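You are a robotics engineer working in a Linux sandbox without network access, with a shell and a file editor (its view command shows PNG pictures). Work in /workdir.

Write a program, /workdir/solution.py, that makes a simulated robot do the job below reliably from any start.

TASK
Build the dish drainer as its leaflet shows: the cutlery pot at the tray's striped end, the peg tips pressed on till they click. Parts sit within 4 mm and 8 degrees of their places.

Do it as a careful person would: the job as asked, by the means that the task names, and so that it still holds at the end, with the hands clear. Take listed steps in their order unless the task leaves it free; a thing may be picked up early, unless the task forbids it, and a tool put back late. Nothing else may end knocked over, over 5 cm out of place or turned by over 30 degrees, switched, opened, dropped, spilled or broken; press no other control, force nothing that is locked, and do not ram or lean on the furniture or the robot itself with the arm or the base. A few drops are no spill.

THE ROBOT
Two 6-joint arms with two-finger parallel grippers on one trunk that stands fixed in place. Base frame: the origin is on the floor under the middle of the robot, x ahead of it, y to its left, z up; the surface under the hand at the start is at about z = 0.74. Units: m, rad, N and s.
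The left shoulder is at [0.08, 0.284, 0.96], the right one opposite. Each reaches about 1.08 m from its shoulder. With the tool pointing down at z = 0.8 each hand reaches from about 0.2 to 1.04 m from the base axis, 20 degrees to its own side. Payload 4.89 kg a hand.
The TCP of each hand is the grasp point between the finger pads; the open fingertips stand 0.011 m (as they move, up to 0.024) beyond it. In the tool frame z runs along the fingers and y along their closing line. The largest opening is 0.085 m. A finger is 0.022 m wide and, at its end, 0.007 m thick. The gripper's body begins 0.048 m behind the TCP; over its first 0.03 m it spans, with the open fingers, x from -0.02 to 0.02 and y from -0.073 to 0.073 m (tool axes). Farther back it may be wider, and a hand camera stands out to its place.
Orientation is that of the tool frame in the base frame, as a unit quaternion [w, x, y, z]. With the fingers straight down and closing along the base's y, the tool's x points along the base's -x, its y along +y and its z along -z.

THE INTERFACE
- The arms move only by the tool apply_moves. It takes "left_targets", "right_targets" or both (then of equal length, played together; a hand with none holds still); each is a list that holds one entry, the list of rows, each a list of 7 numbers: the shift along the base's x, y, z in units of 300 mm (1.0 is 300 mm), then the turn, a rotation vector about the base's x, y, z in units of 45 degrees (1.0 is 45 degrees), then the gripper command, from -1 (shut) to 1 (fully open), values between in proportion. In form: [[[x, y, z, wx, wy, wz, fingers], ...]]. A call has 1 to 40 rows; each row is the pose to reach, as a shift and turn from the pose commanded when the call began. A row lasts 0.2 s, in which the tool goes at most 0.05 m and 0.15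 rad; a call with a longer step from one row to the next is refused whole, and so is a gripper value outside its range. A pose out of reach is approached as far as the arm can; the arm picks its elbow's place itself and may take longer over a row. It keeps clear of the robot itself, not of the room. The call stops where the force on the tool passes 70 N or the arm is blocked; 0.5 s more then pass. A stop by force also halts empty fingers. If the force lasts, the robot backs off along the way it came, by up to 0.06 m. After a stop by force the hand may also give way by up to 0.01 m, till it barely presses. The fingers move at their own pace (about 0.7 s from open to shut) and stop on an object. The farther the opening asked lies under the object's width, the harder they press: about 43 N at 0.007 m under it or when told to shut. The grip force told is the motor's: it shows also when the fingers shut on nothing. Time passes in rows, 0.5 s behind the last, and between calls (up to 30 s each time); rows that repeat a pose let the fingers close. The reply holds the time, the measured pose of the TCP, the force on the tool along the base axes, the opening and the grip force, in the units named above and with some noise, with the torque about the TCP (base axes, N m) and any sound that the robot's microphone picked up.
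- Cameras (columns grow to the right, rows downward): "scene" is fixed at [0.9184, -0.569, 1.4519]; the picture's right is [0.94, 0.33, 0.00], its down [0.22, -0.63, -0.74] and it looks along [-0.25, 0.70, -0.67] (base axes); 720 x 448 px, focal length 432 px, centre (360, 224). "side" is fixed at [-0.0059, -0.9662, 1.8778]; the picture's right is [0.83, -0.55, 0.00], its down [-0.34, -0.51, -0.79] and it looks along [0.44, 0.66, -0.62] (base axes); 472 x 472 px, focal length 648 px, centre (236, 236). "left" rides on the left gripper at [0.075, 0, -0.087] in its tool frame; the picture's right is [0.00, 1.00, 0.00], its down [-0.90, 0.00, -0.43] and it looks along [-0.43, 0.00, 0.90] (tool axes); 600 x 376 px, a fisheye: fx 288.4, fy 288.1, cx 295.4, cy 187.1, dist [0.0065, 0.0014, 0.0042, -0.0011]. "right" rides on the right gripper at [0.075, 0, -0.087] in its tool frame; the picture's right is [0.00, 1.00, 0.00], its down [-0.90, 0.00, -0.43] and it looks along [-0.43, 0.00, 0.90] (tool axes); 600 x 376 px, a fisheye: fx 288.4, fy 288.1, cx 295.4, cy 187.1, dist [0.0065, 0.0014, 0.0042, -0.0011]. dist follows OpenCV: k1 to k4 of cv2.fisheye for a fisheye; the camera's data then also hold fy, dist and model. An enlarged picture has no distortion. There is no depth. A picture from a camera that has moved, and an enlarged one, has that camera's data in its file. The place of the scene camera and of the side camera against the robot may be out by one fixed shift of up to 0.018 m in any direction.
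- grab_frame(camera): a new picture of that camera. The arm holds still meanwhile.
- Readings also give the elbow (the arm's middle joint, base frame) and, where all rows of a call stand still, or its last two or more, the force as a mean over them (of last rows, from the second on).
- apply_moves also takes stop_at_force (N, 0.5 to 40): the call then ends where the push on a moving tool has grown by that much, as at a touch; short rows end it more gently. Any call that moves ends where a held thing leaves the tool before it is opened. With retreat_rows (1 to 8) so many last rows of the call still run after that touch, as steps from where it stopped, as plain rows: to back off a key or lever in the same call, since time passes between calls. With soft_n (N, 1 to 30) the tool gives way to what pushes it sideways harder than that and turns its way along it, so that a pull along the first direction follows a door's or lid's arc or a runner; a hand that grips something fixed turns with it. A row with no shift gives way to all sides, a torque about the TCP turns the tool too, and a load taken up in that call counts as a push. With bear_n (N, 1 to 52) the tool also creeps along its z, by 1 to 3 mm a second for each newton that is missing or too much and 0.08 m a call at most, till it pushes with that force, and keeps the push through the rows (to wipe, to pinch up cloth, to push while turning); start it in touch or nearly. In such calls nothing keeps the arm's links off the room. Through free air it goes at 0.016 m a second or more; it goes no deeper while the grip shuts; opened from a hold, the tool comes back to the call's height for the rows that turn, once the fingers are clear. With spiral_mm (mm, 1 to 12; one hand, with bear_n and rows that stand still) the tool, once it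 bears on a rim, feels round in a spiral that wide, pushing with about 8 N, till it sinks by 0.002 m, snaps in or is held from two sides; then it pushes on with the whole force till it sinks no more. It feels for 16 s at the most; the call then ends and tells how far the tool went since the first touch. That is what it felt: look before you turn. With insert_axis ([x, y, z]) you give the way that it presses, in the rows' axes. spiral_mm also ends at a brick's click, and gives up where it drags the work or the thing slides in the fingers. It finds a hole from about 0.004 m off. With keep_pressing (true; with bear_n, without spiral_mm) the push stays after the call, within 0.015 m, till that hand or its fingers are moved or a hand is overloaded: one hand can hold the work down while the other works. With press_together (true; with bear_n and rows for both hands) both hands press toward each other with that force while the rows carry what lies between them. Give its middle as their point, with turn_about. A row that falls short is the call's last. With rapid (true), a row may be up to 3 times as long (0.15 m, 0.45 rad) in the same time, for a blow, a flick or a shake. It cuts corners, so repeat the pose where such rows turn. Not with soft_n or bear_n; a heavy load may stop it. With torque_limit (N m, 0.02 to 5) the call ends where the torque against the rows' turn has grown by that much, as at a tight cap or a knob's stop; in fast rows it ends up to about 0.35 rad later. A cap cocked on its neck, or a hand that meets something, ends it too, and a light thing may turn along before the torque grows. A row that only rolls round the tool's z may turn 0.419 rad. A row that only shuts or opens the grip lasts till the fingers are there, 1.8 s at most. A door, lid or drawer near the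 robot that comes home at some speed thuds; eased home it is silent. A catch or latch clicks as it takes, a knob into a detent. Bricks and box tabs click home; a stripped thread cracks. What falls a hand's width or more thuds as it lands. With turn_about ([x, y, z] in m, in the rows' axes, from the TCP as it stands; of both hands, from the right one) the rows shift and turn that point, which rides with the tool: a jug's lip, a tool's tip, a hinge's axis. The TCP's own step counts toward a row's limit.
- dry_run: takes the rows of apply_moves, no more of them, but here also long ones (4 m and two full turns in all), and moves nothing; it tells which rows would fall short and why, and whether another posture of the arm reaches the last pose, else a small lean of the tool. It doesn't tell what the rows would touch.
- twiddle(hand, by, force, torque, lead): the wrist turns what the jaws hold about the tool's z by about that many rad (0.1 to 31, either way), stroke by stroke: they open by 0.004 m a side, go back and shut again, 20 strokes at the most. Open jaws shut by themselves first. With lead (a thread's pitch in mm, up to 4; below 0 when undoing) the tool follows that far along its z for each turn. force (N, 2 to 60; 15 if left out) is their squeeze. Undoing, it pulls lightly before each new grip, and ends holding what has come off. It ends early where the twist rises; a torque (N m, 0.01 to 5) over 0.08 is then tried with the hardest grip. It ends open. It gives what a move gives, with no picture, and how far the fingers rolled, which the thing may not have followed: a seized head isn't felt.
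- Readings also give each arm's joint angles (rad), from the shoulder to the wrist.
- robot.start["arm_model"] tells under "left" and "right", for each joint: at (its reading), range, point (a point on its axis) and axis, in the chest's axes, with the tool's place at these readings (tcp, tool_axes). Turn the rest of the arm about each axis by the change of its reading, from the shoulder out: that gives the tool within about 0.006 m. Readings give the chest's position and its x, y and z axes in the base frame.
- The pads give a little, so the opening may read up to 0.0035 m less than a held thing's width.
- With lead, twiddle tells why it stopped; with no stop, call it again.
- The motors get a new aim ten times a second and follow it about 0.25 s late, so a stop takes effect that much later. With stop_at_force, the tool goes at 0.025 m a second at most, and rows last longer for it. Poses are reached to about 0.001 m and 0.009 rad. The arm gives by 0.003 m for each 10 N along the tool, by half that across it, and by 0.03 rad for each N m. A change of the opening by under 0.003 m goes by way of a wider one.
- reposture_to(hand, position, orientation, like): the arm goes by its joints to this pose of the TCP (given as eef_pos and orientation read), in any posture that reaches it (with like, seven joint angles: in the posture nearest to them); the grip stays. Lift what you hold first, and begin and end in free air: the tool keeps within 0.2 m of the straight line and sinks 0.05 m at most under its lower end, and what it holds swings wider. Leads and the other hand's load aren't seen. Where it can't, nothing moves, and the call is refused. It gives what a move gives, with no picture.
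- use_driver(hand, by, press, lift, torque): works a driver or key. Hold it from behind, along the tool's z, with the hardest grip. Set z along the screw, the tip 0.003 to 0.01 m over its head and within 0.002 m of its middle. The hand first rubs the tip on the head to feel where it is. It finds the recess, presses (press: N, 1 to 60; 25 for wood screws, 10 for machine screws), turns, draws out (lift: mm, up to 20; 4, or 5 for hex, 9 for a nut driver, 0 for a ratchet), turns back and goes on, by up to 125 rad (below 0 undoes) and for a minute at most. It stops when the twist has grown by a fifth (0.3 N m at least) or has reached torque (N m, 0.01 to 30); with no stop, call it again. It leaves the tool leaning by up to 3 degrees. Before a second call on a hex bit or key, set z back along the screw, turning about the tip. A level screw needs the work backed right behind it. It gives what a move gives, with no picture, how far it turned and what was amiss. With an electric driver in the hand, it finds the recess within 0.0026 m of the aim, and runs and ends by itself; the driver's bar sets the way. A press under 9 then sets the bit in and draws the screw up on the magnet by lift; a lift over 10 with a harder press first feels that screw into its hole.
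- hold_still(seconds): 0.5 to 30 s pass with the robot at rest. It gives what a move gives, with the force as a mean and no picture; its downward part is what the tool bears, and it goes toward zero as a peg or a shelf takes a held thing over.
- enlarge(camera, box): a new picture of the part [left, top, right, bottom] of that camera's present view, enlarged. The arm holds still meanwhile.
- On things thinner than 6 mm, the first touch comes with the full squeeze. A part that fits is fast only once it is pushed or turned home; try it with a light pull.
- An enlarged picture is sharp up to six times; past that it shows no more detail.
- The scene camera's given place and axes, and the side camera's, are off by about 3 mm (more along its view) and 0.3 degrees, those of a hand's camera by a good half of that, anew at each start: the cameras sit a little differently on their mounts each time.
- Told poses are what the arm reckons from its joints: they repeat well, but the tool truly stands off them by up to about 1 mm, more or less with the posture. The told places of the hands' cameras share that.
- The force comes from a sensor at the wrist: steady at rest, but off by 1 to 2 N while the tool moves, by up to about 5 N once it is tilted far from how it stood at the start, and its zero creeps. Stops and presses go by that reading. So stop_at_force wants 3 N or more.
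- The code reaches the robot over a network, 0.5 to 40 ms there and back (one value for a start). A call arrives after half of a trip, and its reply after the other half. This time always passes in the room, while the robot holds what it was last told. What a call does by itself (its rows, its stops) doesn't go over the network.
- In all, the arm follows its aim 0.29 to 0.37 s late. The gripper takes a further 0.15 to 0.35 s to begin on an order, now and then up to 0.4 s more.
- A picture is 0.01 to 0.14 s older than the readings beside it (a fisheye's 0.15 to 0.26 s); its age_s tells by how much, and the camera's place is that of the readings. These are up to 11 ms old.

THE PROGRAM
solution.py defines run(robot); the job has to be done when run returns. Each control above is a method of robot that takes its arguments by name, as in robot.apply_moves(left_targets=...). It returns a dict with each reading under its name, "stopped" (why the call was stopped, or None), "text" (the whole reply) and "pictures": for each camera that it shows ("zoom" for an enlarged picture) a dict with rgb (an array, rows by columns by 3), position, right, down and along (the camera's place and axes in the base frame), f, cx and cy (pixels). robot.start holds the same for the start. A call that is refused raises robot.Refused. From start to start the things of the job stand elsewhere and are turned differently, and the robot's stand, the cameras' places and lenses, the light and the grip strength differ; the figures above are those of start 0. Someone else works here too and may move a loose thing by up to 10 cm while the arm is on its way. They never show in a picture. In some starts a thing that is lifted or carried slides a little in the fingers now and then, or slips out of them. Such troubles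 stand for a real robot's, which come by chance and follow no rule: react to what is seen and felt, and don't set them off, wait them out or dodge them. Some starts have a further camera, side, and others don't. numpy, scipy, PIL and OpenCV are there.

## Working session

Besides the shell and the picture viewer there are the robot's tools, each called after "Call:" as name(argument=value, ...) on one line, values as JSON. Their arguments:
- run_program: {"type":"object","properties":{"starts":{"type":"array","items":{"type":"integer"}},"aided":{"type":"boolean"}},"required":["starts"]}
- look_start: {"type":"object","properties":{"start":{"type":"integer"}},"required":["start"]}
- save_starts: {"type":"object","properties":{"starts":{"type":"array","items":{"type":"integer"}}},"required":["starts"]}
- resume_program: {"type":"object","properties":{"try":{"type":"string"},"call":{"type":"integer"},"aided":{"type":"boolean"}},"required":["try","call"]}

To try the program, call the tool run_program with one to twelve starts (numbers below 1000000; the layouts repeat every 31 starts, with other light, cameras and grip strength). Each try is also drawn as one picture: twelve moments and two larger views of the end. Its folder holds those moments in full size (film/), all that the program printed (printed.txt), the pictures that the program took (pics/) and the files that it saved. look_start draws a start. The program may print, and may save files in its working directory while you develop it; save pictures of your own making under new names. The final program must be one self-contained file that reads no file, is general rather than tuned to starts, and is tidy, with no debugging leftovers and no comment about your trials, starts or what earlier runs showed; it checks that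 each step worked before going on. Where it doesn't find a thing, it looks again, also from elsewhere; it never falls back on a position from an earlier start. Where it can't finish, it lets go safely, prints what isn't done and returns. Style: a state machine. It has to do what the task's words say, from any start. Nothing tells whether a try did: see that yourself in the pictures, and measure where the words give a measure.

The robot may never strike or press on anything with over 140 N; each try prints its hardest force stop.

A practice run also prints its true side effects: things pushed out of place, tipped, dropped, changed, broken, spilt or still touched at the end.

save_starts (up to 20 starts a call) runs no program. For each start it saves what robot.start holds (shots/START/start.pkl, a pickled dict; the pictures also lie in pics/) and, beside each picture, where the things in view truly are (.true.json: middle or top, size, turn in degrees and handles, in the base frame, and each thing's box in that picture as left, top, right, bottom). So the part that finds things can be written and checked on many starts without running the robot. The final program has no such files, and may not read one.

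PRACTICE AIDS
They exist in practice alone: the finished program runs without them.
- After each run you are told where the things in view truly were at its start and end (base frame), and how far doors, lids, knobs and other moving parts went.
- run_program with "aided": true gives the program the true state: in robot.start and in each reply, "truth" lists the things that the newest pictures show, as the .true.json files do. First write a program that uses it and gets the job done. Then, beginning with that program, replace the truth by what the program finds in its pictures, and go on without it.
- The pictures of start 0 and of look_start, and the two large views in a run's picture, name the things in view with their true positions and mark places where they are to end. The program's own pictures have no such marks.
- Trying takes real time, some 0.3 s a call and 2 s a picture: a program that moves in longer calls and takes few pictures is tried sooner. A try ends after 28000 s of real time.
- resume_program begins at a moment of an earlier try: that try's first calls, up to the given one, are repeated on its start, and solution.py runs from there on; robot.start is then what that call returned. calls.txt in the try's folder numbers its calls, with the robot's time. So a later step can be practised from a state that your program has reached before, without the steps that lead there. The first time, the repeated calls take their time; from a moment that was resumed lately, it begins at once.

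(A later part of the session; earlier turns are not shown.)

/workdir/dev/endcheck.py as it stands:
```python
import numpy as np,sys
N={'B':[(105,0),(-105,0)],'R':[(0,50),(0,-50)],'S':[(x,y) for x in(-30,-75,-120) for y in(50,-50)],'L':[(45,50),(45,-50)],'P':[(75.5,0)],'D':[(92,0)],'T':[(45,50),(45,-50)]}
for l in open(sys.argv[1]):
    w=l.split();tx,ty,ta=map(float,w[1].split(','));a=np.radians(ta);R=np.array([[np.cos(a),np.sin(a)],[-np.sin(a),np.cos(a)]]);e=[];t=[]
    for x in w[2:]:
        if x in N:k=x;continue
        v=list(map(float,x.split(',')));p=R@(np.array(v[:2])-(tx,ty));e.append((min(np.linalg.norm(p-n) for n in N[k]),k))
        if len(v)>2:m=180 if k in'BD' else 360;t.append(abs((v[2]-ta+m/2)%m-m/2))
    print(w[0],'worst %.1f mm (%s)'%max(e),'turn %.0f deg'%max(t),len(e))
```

View /workdir/view/a.png

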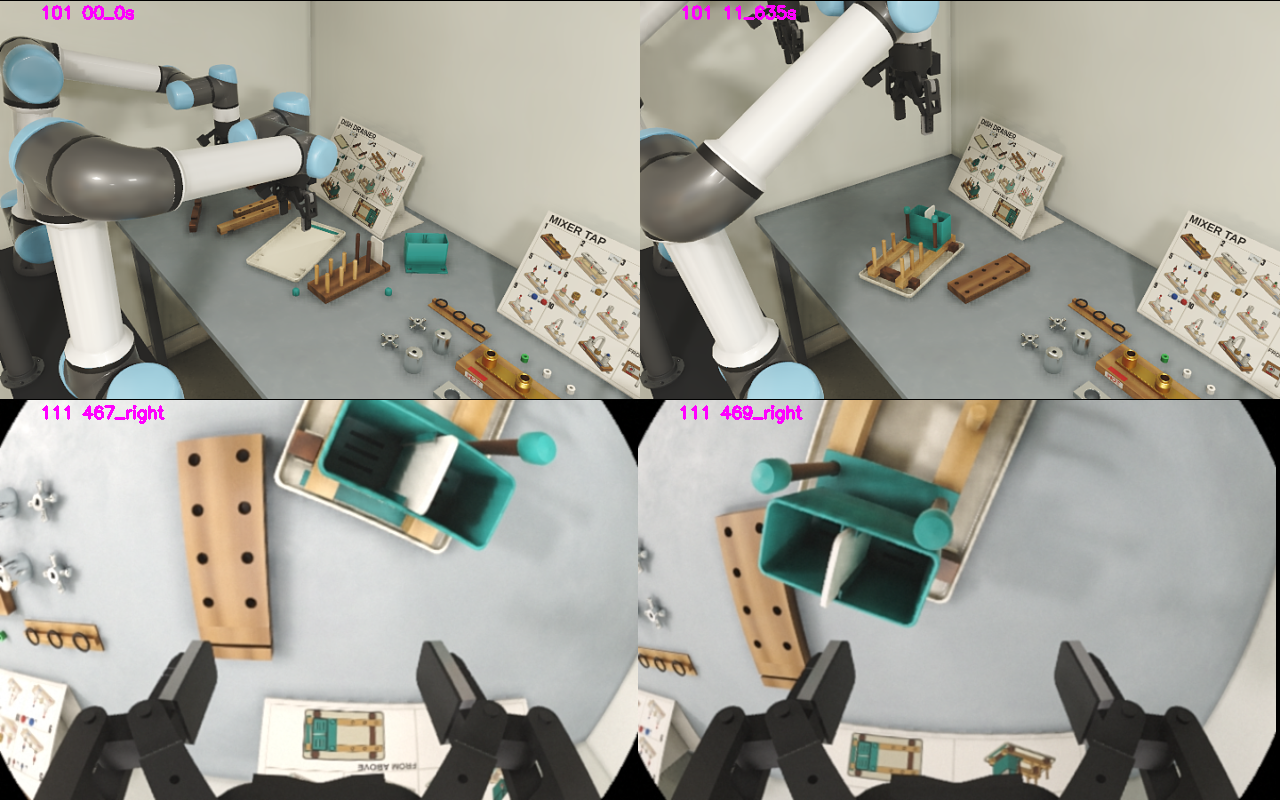

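Call:
run_program(starts=[112,113,114,115,116,117,118,119,120,121,122,123])

```text
start 112: the program ran to its end; ended at 765 s after 439 calls; force stops 0; side effects: none; picture: runs/022_start112/film.png
truly, at the start (base frame, m): enamel drainer tray middle [0.81, 0.145, 0.747], turned -85.0 degrees; notched bearer middle [0.756, 0.449, 0.754], turned -93.0 degrees; drilled rail middle [0.958, 0.102, 0.753], turned 85.0 degrees; notched bearer middle [0.822, 0.532, 0.754], turned -80.0 degrees; drilled rail middle [0.799, 0.344, 0.753], turned -3.0 degrees; short peg middle [0.702, -0.108, 0.784], turned -90.0 degrees; short peg middle [0.702, -0.156, 0.784], turned -90.0 degrees; short peg middle [0.752, -0.108, 0.784], turned -90.0 degrees; short peg middle [0.752, -0.156, 0.784], turned -90.0 degrees; short peg middle [0.802, -0.108, 0.784], turned -90.0 degrees; short peg middle [0.802, -0.156, 0.784], turned -90.0 degrees; long peg middle [0.852, -0.108, 0.806], turned -90.0 degrees; long peg middle [0.852, -0.156, 0.806], turned -90.0 degrees; cutlery pot middle [0.799, -0.275, 0.782], turned -174.0 degrees; pot divider middle [0.907, -0.132, 0.793], turned -90.0 degrees; peg tip middle [0.609, -0.167, 0.749], turned 31.0 degrees
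truly, at the end (base frame, m): enamel drainer tray middle [0.592, 0.067, 0.747], turned -85.0 degrees; notched bearer middle [0.581, 0.171, 0.758], turned -85.0 degrees; drilled rail middle [0.642, 0.071, 0.769], turned -84.0 degrees; notched bearer middle [0.603, -0.038, 0.758], turned 95.0 degrees; drilled rail middle [0.542, 0.062, 0.769], turned -84.0 degrees; short peg middle [0.539, 0.092, 0.806], turned -59.0 degrees; short peg middle [0.639, 0.101, 0.806], turned -60.0 degrees; short peg middle [0.534, 0.137, 0.806], turned -60.0 degrees; short peg middle [0.634, 0.146, 0.806], turned -75.0 degrees; short peg middle [0.53, 0.181, 0.806], turned -60.0 degrees; short peg middle [0.629, 0.191, 0.806], turned -60.0 degrees; long peg middle [0.547, 0.017, 0.828], turned -74.0 degrees; long peg middle [0.646, 0.026, 0.828], turned -76.0 degrees; cutlery pot middle [0.6, -0.008, 0.824], turned -84.0 degrees; pot divider middle [0.602, -0.024, 0.837], turned -84.0 degrees; peg tip middle [0.547, 0.017, 0.889], turned 46.0 degrees
Setback in survey: the rail does not show.
Setback in approach: the peg block is not where it should be.
The drainer is built.

start 113: the program ran to its end; ended at 634 s after 385 calls; force stops 0; side effects: none; picture: runs/022_start113/film.png
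truly, at the start (base frame, m): enamel drainer tray middle [0.681, 0.032, 0.747], turned -169.0 degrees; notched bearer middle [0.499, 0.536, 0.754], turned -76.0 degrees; drilled rail middle [0.504, 0.274, 0.753], turned 3.0 degrees; notched bearer middle [0.695, 0.42, 0.754], turned -101.0 degrees; drilled rail middle [0.563, 0.199, 0.753], turned -177.0 degrees; short peg middle [0.552, -0.158, 0.784], turned -90.0 degrees; short peg middle [0.552, -0.206, 0.784], turned -90.0 degrees; short peg middle [0.602, -0.158, 0.784], turned -90.0 degrees; short peg middle [0.602, -0.206, 0.784], turned -90.0 degrees; short peg middle [0.652, -0.158, 0.784], turned -90.0 degrees; short peg middle [0.652, -0.206, 0.784], turned -90.0 degrees; long peg middle [0.702, -0.158, 0.806], turned -90.0 degrees; long peg middle [0.702, -0.206, 0.806], turned -90.0 degrees; cutlery pot middle [0.759, -0.302, 0.782], turned 60.0 degrees; pot divider middle [0.757, -0.182, 0.793], turned -90.0 degrees; peg tip middle [0.478, -0.252, 0.749], turned -2.0 degrees
truly, at the end (base frame, m): enamel drainer tray middle [0.624, 0.013, 0.747], turned -168.0 degrees; notched bearer middle [0.727, 0.033, 0.758], turned -168.0 degrees; drilled rail middle [0.635, -0.038, 0.769], turned -168.0 degrees; notched bearer middle [0.522, -0.011, 0.758], turned -168.0 degrees; drilled rail middle [0.615, 0.06, 0.769], turned -168.0 degrees; short peg middle [0.645, 0.067, 0.806], turned -75.0 degrees; short peg middle [0.664, -0.031, 0.806], turned -91.0 degrees; short peg middle [0.688, 0.076, 0.806], turned -75.0 degrees; short peg middle [0.708, -0.022, 0.806], turned -90.0 degrees; short peg middle [0.732, 0.086, 0.806], turned -76.0 degrees; short peg middle [0.752, -0.013, 0.806], turned -90.0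 degrees; long peg middle [0.571, 0.051, 0.828], turned -75.0 degrees; long peg middle [0.59, -0.048, 0.828], turned -59.0 degrees; cutlery pot middle [0.55, -0.005, 0.824], turned -169.0 degrees; pot divider middle [0.535, -0.008, 0.837], turned -169.0 degrees; peg tip middle [0.571, 0.051, 0.889], turned 11.0 degrees
The drainer is built.

start 114: the program ran to its end; ended at 672 s after 396 calls; force stops 0; side effects: none; picture: runs/022_start114/film.png
truly, at the start (base frame, m): enamel drainer tray middle [0.793, 0.064, 0.747], turned -82.0 degrees; notched bearer middle [0.865, 0.375, 0.754], turned 74.0 degrees; drilled rail middle [0.781, 0.273, 0.753], turned -1.0 degrees; notched bearer middle [0.555, 0.354, 0.754], turned -2.0 degrees; drilled rail middle [0.574, 0.091, 0.753], turned -87.0 degrees; short peg middle [0.652, -0.158, 0.784], turned -90.0 degrees; short peg middle [0.652, -0.206, 0.784], turned -90.0 degrees; short peg middle [0.702, -0.158, 0.784], turned -90.0 degrees; short peg middle [0.702, -0.206, 0.784], turned -90.0 degrees; short peg middle [0.752, -0.158, 0.784], turned -90.0 degrees; short peg middle [0.752, -0.206, 0.784], turned -90.0 degrees; long peg middle [0.802, -0.158, 0.806], turned -90.0 degrees; long peg middle [0.802, -0.206, 0.806], turned -90.0 degrees; cutlery pot middle [0.977, -0.349, 0.782], turned -97.0 degrees; pot divider middle [0.857, -0.182, 0.793], turned -90.0 degrees; peg tip middle [0.726, -0.337, 0.749], turned -81.0 degrees
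truly, at the end (base frame, m): enamel drainer tray middle [0.623, 0.046, 0.747], turned -79.0 degrees; notched bearer middle [0.645, -0.056, 0.758], turned 101.0 degrees; drilled rail middle [0.674, 0.057, 0.769], turned -79.0 degrees; notched bearer middle [0.604, 0.15, 0.758], turned -79.0 degrees; drilled rail middle [0.575, 0.037, 0.769], turned -79.0 degrees; short peg middle [0.569, 0.067, 0.806], turned -60.0 degrees; short peg middle [0.668, 0.086, 0.806], turned -60.0 degrees; short peg middle [0.561, 0.111, 0.806], turned -75.0 degrees; short peg middle [0.659, 0.131, 0.806], turned -60.0 degrees; short peg middle [0.552, 0.155, 0.806], turned -60.0 degrees; short peg middle [0.651, 0.175, 0.806], turned -60.0 degrees; long peg middle [0.584, -0.007, 0.828], turned -76.0 degrees; long peg middle [0.683, 0.013, 0.828], turned -60.0 degrees; cutlery pot middle [0.639, -0.027, 0.824], turned -79.0 degrees; pot divider middle [0.642, -0.043, 0.837], turned -79.0 degrees; peg tip middle [0.683, 0.013, 0.889], turned -51.0 degrees
The drainer is built.

start 115: the program ran to its end; ended at 643 s after 384 calls; force stops 0; side effects: none; picture: runs/022_start115/film.png
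truly, at the start (base frame, m): enamel drainer tray middle [0.811, 0.051, 0.747], turned -88.0 degrees; notched bearer middle [0.902, 0.314, 0.754], turned 96.0 degrees; drilled rail middle [0.767, 0.243, 0.753], turned 2.0 degrees; notched bearer middle [0.798, 0.481, 0.754], turned -92.0 degrees; drilled rail middle [0.623, 0.319, 0.753], turned 179.0 degrees; short peg middle [0.652, -0.158, 0.784], turned -90.0 degrees; short peg middle [0.652, -0.206, 0.784], turned -90.0 degrees; short peg middle [0.702, -0.158, 0.784], turned -90.0 degrees; short peg middle [0.702, -0.206, 0.784], turned -90.0 degrees; short peg middle [0.752, -0.158, 0.784], turned -90.0 degrees; short peg middle [0.752, -0.206, 0.784], turned -90.0 degrees; long peg middle [0.802, -0.158, 0.806], turned -90.0 degrees; long peg middle [0.802, -0.206, 0.806], turned -90.0 degrees; cutlery pot middle [0.821, -0.302, 0.782], turned -100.0 degrees; pot divider middle [0.857, -0.182, 0.793], turned -90.0 degrees; peg tip middle [0.622, -0.292, 0.749], turned 174.0 degrees
truly, at the end (base frame, m): enamel drainer tray middle [0.614, 0.04, 0.747], turned -87.0 degrees; notched bearer middle [0.608, 0.144, 0.758], turned 93.0 degrees; drilled rail middle [0.663, 0.042, 0.769], turned -87.0 degrees; notched bearer middle [0.619, -0.065, 0.758], turned 93.0 degrees; drilled rail middle [0.564, 0.037, 0.769], turned -87.0 degrees; short peg middle [0.562, 0.066, 0.806], turned -60.0 degrees; short peg middle [0.662, 0.072, 0.806], turned -60.0 degrees; short peg middle [0.56, 0.111, 0.806], turned -75.0 degrees; short peg middle [0.659, 0.116, 0.806], turned -60.0 degrees; short peg middle [0.558, 0.157, 0.806], turned -60.0 degrees; short peg middle [0.657, 0.162, 0.806], turned -60.0 degrees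; long peg middle [0.566, -0.009, 0.828], turned -76.0 degrees; long peg middle [0.666, -0.003, 0.828], turned -60.0 degrees; cutlery pot middle [0.617, -0.037, 0.824], turned -87.0 degrees; pot divider middle [0.618, -0.053, 0.837], turned -87.0 degrees; peg tip middle [0.566, -0.009, 0.889], turned -157.0 degrees
The drainer is built.

start 116: the program ran to its end; ended at 723 s after 410 calls; force stops 0; side effects: none; picture: runs/022_start116/film.png
truly, at the start (base frame, m): enamel drainer tray middle [0.69, 0.077, 0.747], turned -93.0 degrees; notched bearer middle [0.593, 0.517, 0.754], turned -95.0 degrees; drilled rail middle [0.626, 0.276, 0.753], turned -178.0 degrees; notched bearer middle [0.672, 0.426, 0.754], turned -75.0 degrees; drilled rail middle [0.75, 0.342, 0.753], turned -178.0 degrees; short peg middle [0.552, -0.158, 0.784], turned -90.0 degrees; short peg middle [0.552, -0.206, 0.784], turned -90.0 degrees; short peg middle [0.602, -0.158, 0.784], turned -90.0 degrees; short peg middle [0.602, -0.206, 0.784], turned -90.0 degrees; short peg middle [0.652, -0.158, 0.784], turned -90.0 degrees; short peg middle [0.652, -0.206, 0.784], turned -90.0 degrees; long peg middle [0.702, -0.158, 0.806], turned -90.0 degrees; long peg middle [0.702, -0.206, 0.806], turned -90.0 degrees; cutlery pot middle [0.867, -0.294, 0.782], turned -99.0 degrees; pot divider middle [0.757, -0.182, 0.793], turned -90.0 degrees; peg tip middle [0.656, -0.301, 0.749], turned -85.0 degrees
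truly, at the end (base frame, m): enamel drainer tray middle [0.612, 0.047, 0.747], turned -93.0 degrees; notched bearer middle [0.607, -0.057, 0.758], turned 87.0 degrees; drilled rail middle [0.563, 0.05, 0.769], turned -93.0 degrees; notched bearer middle [0.618, 0.153, 0.758], turned -93.0 degrees; drilled rail middle [0.663, 0.045, 0.769], turned -93.0 degrees; short peg middle [0.565, 0.079, 0.806], turned -75.0 degrees; short peg middle [0.664, 0.075, 0.806], turned -75.0 degrees; short peg middle [0.567, 0.125, 0.806], turned -75.0 degrees; short peg middle [0.666, 0.12, 0.806], turned -75.0 degrees; short peg middle [0.569, 0.17, 0.806], turned -60.0 degrees; short peg middle [0.668, 0.165, 0.806], turned -75.0 degrees; long peg middle [0.561, 0.005, 0.828], turned -75.0 degrees; long peg middle [0.661, 0.0, 0.828], turned -60.0 degrees; cutlery pot middle [0.61, -0.028, 0.824], turned -93.0 degrees; pot divider middle [0.61, -0.044, 0.837], turned -93.0 degrees; peg tip middle [0.661, 0.0, 0.889], turned -55.0 degrees
Setback in check: the rail is not where it should be.
The drainer is built.

start 117: the program ran to its end; ended at 652 s after 386 calls; force stops 0; side effects: none; picture: runs/022_start117/film.png
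truly, at the start (base frame, m): enamel drainer tray middle [0.658, 0.111, 0.747], turned -169.0 degrees; notched bearer middle [0.787, 0.461, 0.754], turned -93.0 degrees; drilled rail middle [0.677, 0.299, 0.753], turned -2.0 degrees; notched bearer middle [0.728, 0.555, 0.754], turned -90.0 degrees; drilled rail middle [0.779, 0.376, 0.753], turned -5.0 degrees; short peg middle [0.602, -0.108, 0.784], turned -90.0 degrees; short peg middle [0.602, -0.156, 0.784], turned -90.0 degrees; short peg middle [0.652, -0.108, 0.784], turned -90.0 degrees; short peg middle [0.652, -0.156, 0.784], turned -90.0 degrees; short peg middle [0.702, -0.108, 0.784], turned -90.0 degrees; short peg middle [0.702, -0.156, 0.784], turned -90.0 degrees; long peg middle [0.752, -0.108, 0.806], turned -90.0 degrees; long peg middle [0.752, -0.156, 0.806], turned -90.0 degrees; cutlery pot middle [0.748, -0.263, 0.782], turned -107.0 degrees; pot divider middle [0.807, -0.132, 0.793], turned -90.0 degrees; peg tip middle [0.537, -0.185, 0.749], turned -120.0 degrees
truly, at the end (base frame, m): enamel drainer tray middle [0.599, 0.041, 0.747], turned -169.0 degrees; notched bearer middle [0.702, 0.062, 0.758], turned -169.0 degrees; drilled rail middle [0.589, 0.09, 0.769], turned -168.0 degrees; notched bearer middle [0.496, 0.02, 0.758], turned -169.0 degrees; drilled rail middle [0.609, -0.008, 0.769], turned -168.0 degrees; short peg middle [0.618, 0.096, 0.806], turned -75.0 degrees; short peg middle [0.638, -0.002, 0.806], turned -76.0 degrees; short peg middle [0.662, 0.106, 0.806], turned -76.0 degrees; short peg middle [0.682, 0.007, 0.806], turned -75.0 degrees; short peg middle [0.706, 0.114, 0.806], turned -75.0 degrees; short peg middle [0.726, 0.016, 0.806], turned -75.0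 degrees; long peg middle [0.545, 0.081, 0.828], turned -75.0 degrees; long peg middle [0.564, -0.018, 0.828], turned -75.0 degrees; cutlery pot middle [0.524, 0.025, 0.824], turned -169.0 degrees; pot divider middle [0.508, 0.023, 0.837], turned -169.0 degrees; peg tip middle [0.564, -0.018, 0.889], turned -105.0 degrees
The drainer is built.

start 118: the program ran to its end; ended at 680 s after 400 calls; force stops 0; side effects: none; picture: runs/022_start118/film.png
truly, at the start (base frame, m): enamel drainer tray middle [0.884, 0.061, 0.747], turned -152.0 degrees; notched bearer middle [0.916, 0.4, 0.754], turned -85.0 degrees; drilled rail middle [0.904, 0.259, 0.753], turned 2.0 degrees; notched bearer middle [0.956, 0.489, 0.754], turned 115.0 degrees; drilled rail middle [0.93, 0.341, 0.753], turned -1.0 degrees; short peg middle [0.802, -0.158, 0.784], turned -90.0 degrees; short peg middle [0.802, -0.206, 0.784], turned -90.0 degrees; short peg middle [0.852, -0.158, 0.784], turned -90.0 degrees; short peg middle [0.852, -0.206, 0.784], turned -90.0 degrees; short peg middle [0.902, -0.158, 0.784], turned -90.0 degrees; short peg middle [0.902, -0.206, 0.784], turned -90.0 degrees; long peg middle [0.952, -0.158, 0.806], turned -90.0 degrees; long peg middle [0.952, -0.206, 0.806], turned -90.0 degrees; cutlery pot middle [0.94, -0.324, 0.782], turned -6.0 degrees; pot divider middle [1.007, -0.182, 0.793], turned -90.0 degrees; peg tip middle [0.689, -0.204, 0.749], turned -165.0 degrees
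truly, at the end (base frame, m): enamel drainer tray middle [0.684, -0.048, 0.747], turned -152.0 degrees; notched bearer middle [0.776, 0.003, 0.758], turned -152.0 degrees; drilled rail middle [0.66, -0.003, 0.769], turned -152.0 degrees; notched bearer middle [0.592, -0.097, 0.758], turned 28.0 degrees; drilled rail middle [0.708, -0.091, 0.769], turned -152.0 degrees; short peg middle [0.687, 0.011, 0.806], turned -73.0 degrees; short peg middle [0.735, -0.077, 0.806], turned -74.0 degrees; short peg middle [0.726, 0.033, 0.806], turned -75.0 degrees; short peg middle [0.774, -0.056, 0.806], turned -93.0 degrees; short peg middle [0.766, 0.054, 0.806], turned -75.0 degrees; short peg middle [0.814, -0.034, 0.806], turned -75.0 degrees; long peg middle [0.62, -0.025, 0.828], turned -74.0 degrees; long peg middle [0.668, -0.113, 0.828], turned -75.0 degrees; cutlery pot middle [0.617, -0.083, 0.824], turned -152.0 degrees; pot divider middle [0.602, -0.09, 0.837], turned -152.0 degrees; peg tip middle [0.62, -0.025, 0.889], turned -134.0 degrees
The drainer is built.

start 119: the program ran to its end; ended at 653 s after 386 calls; force stops 0; side effects: none; picture: runs/022_start119/film.png
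truly, at the start (base frame, m): enamel drainer tray middle [0.843, 0.039, 0.747], turned -98.0 degrees; notched bearer middle [0.69, 0.527, 0.754], turned -65.0 degrees; drilled rail middle [0.78, 0.24, 0.753], turned 4.0 degrees; notched bearer middle [0.73, 0.408, 0.754], turned -80.0 degrees; drilled rail middle [0.671, 0.333, 0.753], turned -8.0 degrees; short peg middle [0.702, -0.158, 0.784], turned -90.0 degrees; short peg middle [0.702, -0.206, 0.784], turned -90.0 degrees; short peg middle [0.752, -0.158, 0.784], turned -90.0 degrees; short peg middle [0.752, -0.206, 0.784], turned -90.0 degrees; short peg middle [0.802, -0.158, 0.784], turned -90.0 degrees; short peg middle [0.802, -0.206, 0.784], turned -90.0 degrees; long peg middle [0.852, -0.158, 0.806], turned -90.0 degrees; long peg middle [0.852, -0.206, 0.806], turned -90.0 degrees; cutlery pot middle [0.968, -0.316, 0.782], turned -125.0 degrees; pot divider middle [0.907, -0.182, 0.793], turned -90.0 degrees; peg tip middle [0.589, -0.209, 0.749], turned 138.0 degrees
truly, at the end (base frame, m): enamel drainer tray middle [0.605, 0.039, 0.747], turned -97.0 degrees; notched bearer middle [0.592, -0.066, 0.758], turned -97.0 degrees; drilled rail middle [0.655, 0.033, 0.769], turned -97.0 degrees; notched bearer middle [0.618, 0.143, 0.758], turned -97.0 degrees; drilled rail middle [0.556, 0.045, 0.769], turned -97.0 degrees; short peg middle [0.559, 0.075, 0.806], turned -75.0 degrees; short peg middle [0.658, 0.062, 0.806], turned -60.0 degrees; short peg middle [0.565, 0.12, 0.806], turned -74.0 degrees; short peg middle [0.664, 0.107, 0.806], turned -60.0 degrees; short peg middle [0.571, 0.164, 0.806], turned -60.0 degrees; short peg middle [0.67, 0.152, 0.806], turned -60.0 degrees;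 long peg middle [0.55, 0.0, 0.828], turned -77.0 degrees; long peg middle [0.649, -0.012, 0.828], turned -58.0 degrees; cutlery pot middle [0.596, -0.037, 0.824], turned -97.0 degrees; pot divider middle [0.594, -0.053, 0.837], turned -97.0 degrees; peg tip middle [0.55, 0.0, 0.889], turned 150.0 degrees
The drainer is built.

start 120: the program ran to its end; ended at 795 s after 444 calls; force stops 0; side effects: none; picture: runs/022_start120/film.png
truly, at the start (base frame, m): enamel drainer tray middle [0.789, 0.06, 0.747], turned 153.0 degrees; notched bearer middle [0.938, 0.36, 0.754], turned -113.0 degrees; drilled rail middle [0.875, 0.255, 0.753], turned 0.0 degrees; notched bearer middle [0.728, 0.481, 0.754], turned 117.0 degrees; drilled rail middle [0.651, 0.327, 0.753], turned 6.0 degrees; short peg middle [0.752, -0.158, 0.784], turned -90.0 degrees; short peg middle [0.752, -0.206, 0.784], turned -90.0 degrees; short peg middle [0.802, -0.158, 0.784], turned -90.0 degrees; short peg middle [0.802, -0.206, 0.784], turned -90.0 degrees; short peg middle [0.852, -0.158, 0.784], turned -90.0 degrees; short peg middle [0.852, -0.206, 0.784], turned -90.0 degrees; long peg middle [0.902, -0.158, 0.806], turned -90.0 degrees; long peg middle [0.902, -0.206, 0.806], turned -90.0 degrees; cutlery pot middle [1.011, -0.325, 0.782], turned -90.0 degrees; pot divider middle [0.957, -0.182, 0.793], turned -90.0 degrees; peg tip middle [0.646, -0.2, 0.749], turned -8.0 degrees
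truly, at the end (base frame, m): enamel drainer tray middle [0.627, 0.06, 0.747], turned 153.0 degrees; notched bearer middle [0.533, 0.108, 0.758], turned -27.0 degrees; drilled rail middle [0.603, 0.016, 0.769], turned 153.0 degrees; notched bearer middle [0.72, 0.013, 0.758], turned 153.0 degrees; drilled rail middle [0.649, 0.105, 0.769], turned 153.0 degrees; short peg middle [0.676, 0.092, 0.806], turned -75.0 degrees; short peg middle [0.63, 0.003, 0.806], turned -59.0 degrees; short peg middle [0.716, 0.071, 0.806], turned -75.0 degrees; short peg middle [0.67, -0.018, 0.806], turned -60.0 degrees; short peg middle [0.756, 0.051, 0.806], turned -75.0 degrees; short peg middle [0.71, -0.038, 0.806], turned -75.0 degrees; long peg middle [0.609, 0.126, 0.828], turned -75.0 degrees; long peg middle [0.563, 0.037, 0.828], turned -60.0 degrees; cutlery pot middle [0.559, 0.097, 0.824], turned 152.0 degrees; pot divider middle [0.545, 0.104, 0.837], turned -28.0 degrees; peg tip middle [0.609, 0.126, 0.889], turned 7.0 degrees
Setback in approach: the rail is not where it should be.
The drainer is built.

start 121: the program ran to its end; ended at 746 s after 417 calls; force stops 0; side effects: none; picture: runs/022_start121/film.png
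truly, at the start (base frame, m): enamel drainer tray middle [0.607, 0.145, 0.747], turned 175.0 degrees; notched bearer middle [0.677, 0.451, 0.754], turned -70.0 degrees; drilled rail middle [0.582, 0.313, 0.753], turned -2.0 degrees; notched bearer middle [0.692, 0.567, 0.754], turned -74.0 degrees; drilled rail middle [0.616, 0.37, 0.753], turned 2.0 degrees; short peg middle [0.502, -0.108, 0.784], turned -90.0 degrees; short peg middle [0.502, -0.156, 0.784], turned -90.0 degrees; short peg middle [0.552, -0.108, 0.784], turned -90.0 degrees; short peg middle [0.552, -0.156, 0.784], turned -90.0 degrees; short peg middle [0.602, -0.108, 0.784], turned -90.0 degrees; short peg middle [0.602, -0.156, 0.784], turned -90.0 degrees; long peg middle [0.652, -0.108, 0.806], turned -90.0 degrees; long peg middle [0.652, -0.156, 0.806], turned -90.0 degrees; cutlery pot middle [0.818, -0.259, 0.782], turned 151.0 degrees; pot divider middle [0.707, -0.132, 0.793], turned -90.0 degrees; peg tip middle [0.442, -0.169, 0.749], turned 4.0 degrees
truly, at the end (base frame, m): enamel drainer tray middle [0.567, 0.096, 0.747], turned 175.0 degrees; notched bearer middle [0.672, 0.087, 0.758], turned 175.0 degrees; drilled rail middle [0.572, 0.146, 0.769], turned 175.0 degrees; notched bearer middle [0.462, 0.106, 0.758], turned -5.0 degrees; drilled rail middle [0.562, 0.046, 0.769], turned 175.0 degrees; short peg middle [0.601, 0.144, 0.806], turned -75.0 degrees; short peg middle [0.592, 0.043, 0.806], turned -75.0 degrees; short peg middle [0.646, 0.139, 0.806], turned -75.0 degrees; short peg middle [0.637, 0.04, 0.806], turned -75.0 degrees; short peg middle [0.691, 0.135, 0.806], turned -75.0 degrees; short peg middle [0.681, 0.036, 0.806], turned -76.0 degrees; long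 peg middle [0.527, 0.15, 0.828], turned -60.0 degrees; long peg middle [0.517, 0.05, 0.828], turned -75.0 degrees; cutlery pot middle [0.492, 0.103, 0.824], turned 174.0 degrees; pot divider middle [0.476, 0.105, 0.837], turned 174.0 degrees; peg tip middle [0.527, 0.15, 0.889], turned 65.0 degrees
Setback in grasp: the rail has slipped out of the fingers.
The drainer is built.

start 122: the program ran to its end; ended at 549 s after 182 calls; force stops 0; side effects: none; picture: runs/022_start122/film.png
truly, at the start (base frame, m): enamel drainer tray middle [0.636, 0.074, 0.747], turned -91.0 degrees; notched bearer middle [0.719, 0.398, 0.754], turned -84.0 degrees; drilled rail middle [0.655, 0.261, 0.753], turned -1.0 degrees; notched bearer middle [0.487, 0.45, 0.754], turned 101.0 degrees; drilled rail middle [0.719, 0.316, 0.753], turned 3.0 degrees; short peg middle [0.552, -0.158, 0.784], turned -90.0 degrees; short peg middle [0.552, -0.206, 0.784], turned -90.0 degrees; short peg middle [0.602, -0.158, 0.784], turned -90.0 degrees; short peg middle [0.602, -0.206, 0.784], turned -90.0 degrees; short peg middle [0.652, -0.158, 0.784], turned -90.0 degrees; short peg middle [0.652, -0.206, 0.784], turned -90.0 degrees; long peg middle [0.702, -0.158, 0.806], turned -90.0 degrees; long peg middle [0.702, -0.206, 0.806], turned -90.0 degrees; cutlery pot middle [0.697, -0.318, 0.782], turned -174.0 degrees; pot divider middle [0.757, -0.182, 0.793], turned -90.0 degrees; peg tip middle [0.572, -0.298, 0.749], turned 159.0 degrees
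truly, at the end (base frame, m): enamel drainer tray middle [0.595, 0.055, 0.747], turned -90.0 degrees; notched bearer middle [0.729, 0.333, 0.751], turned -86.0 degrees; drilled rail middle [0.655, 0.261, 0.753], turned -1.0 degrees; notched bearer middle [0.596, 0.16, 0.758], turned 90.0 degrees; drilled rail middle [0.721, 0.303, 0.753], turned 4.0 degrees; short peg middle [0.552, -0.158, 0.784], turned -90.0 degrees; short peg middle [0.552, -0.206, 0.784], turned -90.0 degrees; short peg middle [0.602, -0.158, 0.784], turned -90.0 degrees; short peg middle [0.602, -0.206, 0.784], turned -90.0 degrees; short peg middle [0.652, -0.158, 0.784], turned -90.0 degrees; short peg middle [0.652, -0.206, 0.784], turned -90.0 degrees; long peg middle [0.702, -0.158, 0.806], turned -90.0 degrees; long peg middle [0.702, -0.206, 0.806], turned -90.0 degrees; cutlery pot middle [0.697, -0.318, 0.782], turned -174.0 degrees; pot divider middle [0.757, -0.182, 0.793], turned -90.0 degrees; peg tip middle [0.572, -0.298, 0.749], turned 159.0 degrees
Setback in carry: the bearer has slipped out of the fingers.
Setback in grasp: the fingers did not get the bearer.
Setback in approach: the bearer is not where it should be.
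Setback in grasp: the fingers did not get the bearer.
Setback in choose: no hand can get at the bearer.
Setback in choose: no hand can get at the bearer.
Setback in choose: no hand can get at the bearer.
Setback in choose: no hand can get at the bearer.
Not done: a bearer is not fitted; a rail is not fitted; a rail is not fitted; a long peg is not fitted; a long peg is not fitted; a pot is not fitted; a tip is not fitted; a tip is not fitted; a divider is not fitted; a short peg is not fitted; a short peg is not fitted; a short peg is not fitted; a short peg is not fitted; a short peg is not fitted; a short peg is not fitted.

start 123: the program ran to its end; ended at 806 s after 446 calls; force stops 0; side effects: none; picture: runs/022_start123/film.png
truly, at the start (base frame, m): enamel drainer tray middle [0.787, 0.091, 0.747], turned -92.0 degrees; notched bearer middle [0.723, 0.399, 0.754], turned -94.0 degrees; drilled rail middle [0.583, 0.173, 0.753], turned -87.0 degrees; notched bearer middle [0.652, 0.491, 0.754], turned -121.0 degrees; drilled rail middle [0.775, 0.315, 0.753], turned 3.0 degrees; short peg middle [0.652, -0.158, 0.784], turned -90.0 degrees; short peg middle [0.652, -0.206, 0.784], turned -90.0 degrees; short peg middle [0.702, -0.158, 0.784], turned -90.0 degrees; short peg middle [0.702, -0.206, 0.784], turned -90.0 degrees; short peg middle [0.752, -0.158, 0.784], turned -90.0 degrees; short peg middle [0.752, -0.206, 0.784], turned -90.0 degrees; long peg middle [0.802, -0.158, 0.806], turned -90.0 degrees; long peg middle [0.802, -0.206, 0.806], turned -90.0 degrees; cutlery pot middle [0.832, -0.304, 0.782], turned 41.0 degrees; pot divider middle [0.857, -0.182, 0.793], turned -90.0 degrees; peg tip middle [0.633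, -0.248, 0.749], turned -145.0 degrees
truly, at the end (base frame, m): enamel drainer tray middle [0.609, 0.043, 0.747], turned -91.0 degrees; notched bearer middle [0.612, 0.148, 0.758], turned -91.0 degrees; drilled rail middle [0.56, 0.043, 0.769], turned -91.0 degrees; notched bearer middle [0.607, -0.062, 0.758], turned 89.0 degrees; drilled rail middle [0.659, 0.042, 0.769], turned -91.0 degrees; short peg middle [0.56, 0.073, 0.806], turned -60.0 degrees; short peg middle [0.66, 0.072, 0.806], turned -60.0 degrees; short peg middle [0.561, 0.119, 0.806], turned -75.0 degrees; short peg middle [0.661, 0.117, 0.806], turned -60.0 degrees; short peg middle [0.562, 0.163, 0.806], turned -60.0 degrees; short peg middle [0.662, 0.162, 0.806], turned -59.0 degrees; long peg middle [0.559, -0.001, 0.828], turned -75.0 degrees; long peg middle [0.658, -0.003, 0.828], turned -59.0 degrees; cutlery pot middle [0.609, -0.033, 0.824], turned -91.0 degrees; pot divider middle [0.608, -0.049, 0.837], turned -91.0 degrees; peg tip middle [0.559, -0.001, 0.889], turned -174.0 degrees
Setback in survey: the peg block does not show.
Setback in survey: the peg block does not show.
Setback in approach: the rail is not where it should be.
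The drainer is built.
```

```bash
cd /workdir/dev; cat > end022.txt <<'E'
112 592,67,-85 B 581,171,-85 603,-38,95 R 642,71,-84 542,62,-84 S 539,92 639,101 534,137 634,146 530,181 629,191 L 547,17 646,26 P 600,-8,-84 D 602,-24,-84 T 547,17
113 624,13,-168 B 727,33,-168 522,-11,-168 R 635,-38,-168 615,60,-168 S 645,67 664,-31 688,76 708,-22 732,86 752,-13 L 571,51 590,-48 P 550,-5,-169 D 535,-8,-169 T 571,51
114 623,46,-79 B 645,-56,101 604,150,-79 R 674,57,-79 575,37,-79 S 569,67 668,86 561,111 659,131 552,155 651,175 L 584,-7 683,13 P 639,-27,-79 D 642,-43,-79 T 683,13
115 614,40,-87 B 608,144,93 619,-65,93 R 663,42,-87 564,37,-87 S 562,66 662,72 560,111 659,116 558,157 657,162 L 566,-9 666,-3 P 617,-37,-87 D 618,-53,-87 T 566,-9
116 612,47,-93 B 607,-57,87 618,153,-93 R 563,50,-93 663,45,-93 S 565,79 664,75 567,125 666,120 569,170 668,165 L 561,5 661,0 P 610,-28,-93 D 610,-44,-93 T 661,0
117 599,41,-169 B 702,62,-169 496,20,-169 R 589,90,-168 609,-8,-168 S 618,96 638,-2 662,106 682,7 706,114 726,16 L 545,81 564,-18 P 524,25,-169 D 508,23,-169 T 564,-18
118 684,-48,-152 B 776,3,-152 592,-97,28 R 660,-3,-152 708,-91,-152 S 687,11 735,-77 726,33 774,-56 766,54 814,-34 L 620,-25 668,-113 P 617,-83,-152 D 602,-90,-152 T 620,-25
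119 605,39,-97 B 592,-66,-97 618,143,-97 R 655,33,-97 556,45,-97 S 559,75 658,62 565,120 664,107 571,164 670,152 L 550,0 649,-12 P 596,-37,-97 D 594,-53,-97 T 550,0
120 627,60,153 B 533,108,-27 720,13,153 R 603,16,153 649,105,153 S 676,92 630,3 716,71 670,-18 756,51 710,-38 L 609,126 563,37 P 559,97,152 D 545,104,-28 T 609,126
121 567,96,175 B 672,87,175 462,106,-5 R 572,146,175 562,46,175 S 601,144 592,43 646,139 637,40 691,135 681,36 L 527,150 517,50 P 492,103,174 D 476,105,174 T 527,150
123 609,43,-91 B 612,148,-91 607,-62,89 R 560,43,-91 659,42,-91 S 560,73 660,72 561,119 661,117 562,163 662,162 L 559,-1 658,-3 P 609,-33,-91 D 608,-49,-91 T 559,-1
E
python endcheck.py end022.txt
cd ..; ls runs/022_start122/pics | grep png | sed 's/.png//' | tr '\n' ' '; ls runs/022_start122/film
```

```text
112 worst 2.4 mm (S) turn 1 deg 15
113 worst 2.8 mm (L) turn 1 deg 15
114 worst 2.8 mm (T) turn 0 deg 15
115 worst 1.9 mm (P) turn 0 deg 15
116 worst 2.9 mm (D) turn 0 deg 15
117 worst 1.9 mm (S) turn 1 deg 15
118 worst 1.9 mm (S) turn 0 deg 15
119 worst 1.1 mm (P) turn 0 deg 15
120 worst 2.8 mm (P) turn 1 deg 15
121 worst 1.2 mm (S) turn 1 deg 15
123 worst 1.4 mm (P) turn 0 deg 15
000_left 000_right 000_scene 000_side 001_left 002_right 006_zoom 008_zoom 010_zoom 014_zoom 016_zoom 019_zoom 021_right 024_right 026_right 030_left 033_left 035_left 038_left 039_zoom 048_left 049_zoom 053_left 054_zoom 062_zoom 063_left 064_zoom 073_left 074_zoom 077_left 078_zoom 090_left 092_left 095_left 097_left 099_left 102_zoom 104_zoom 106_zoom 109_left 110_zoom 118_left 119_zoom 124_left 127_left 129_left 131_left 133_left 136_zoom 138_zoom 140_zoom 143_left 144_zoom 155_left 157_left 159_left 161_left 164_left 167_zoom 169_zoom 171_zoom 176_left 178_left 180_left 182_left 184_left 187_zoom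 189_zoom 191_zoom 196_left 198_left 200_left 202_left 204_left 207_zoom 209_zoom 211_zoom 00_0s.png
01_24s.png
02_48s.png
03_94s.png
04_113s.png
05_136s.png
06_162s.png
07_237s.png
08_311s.png
09_353s.png
10_457s.png
11_549s.png
```

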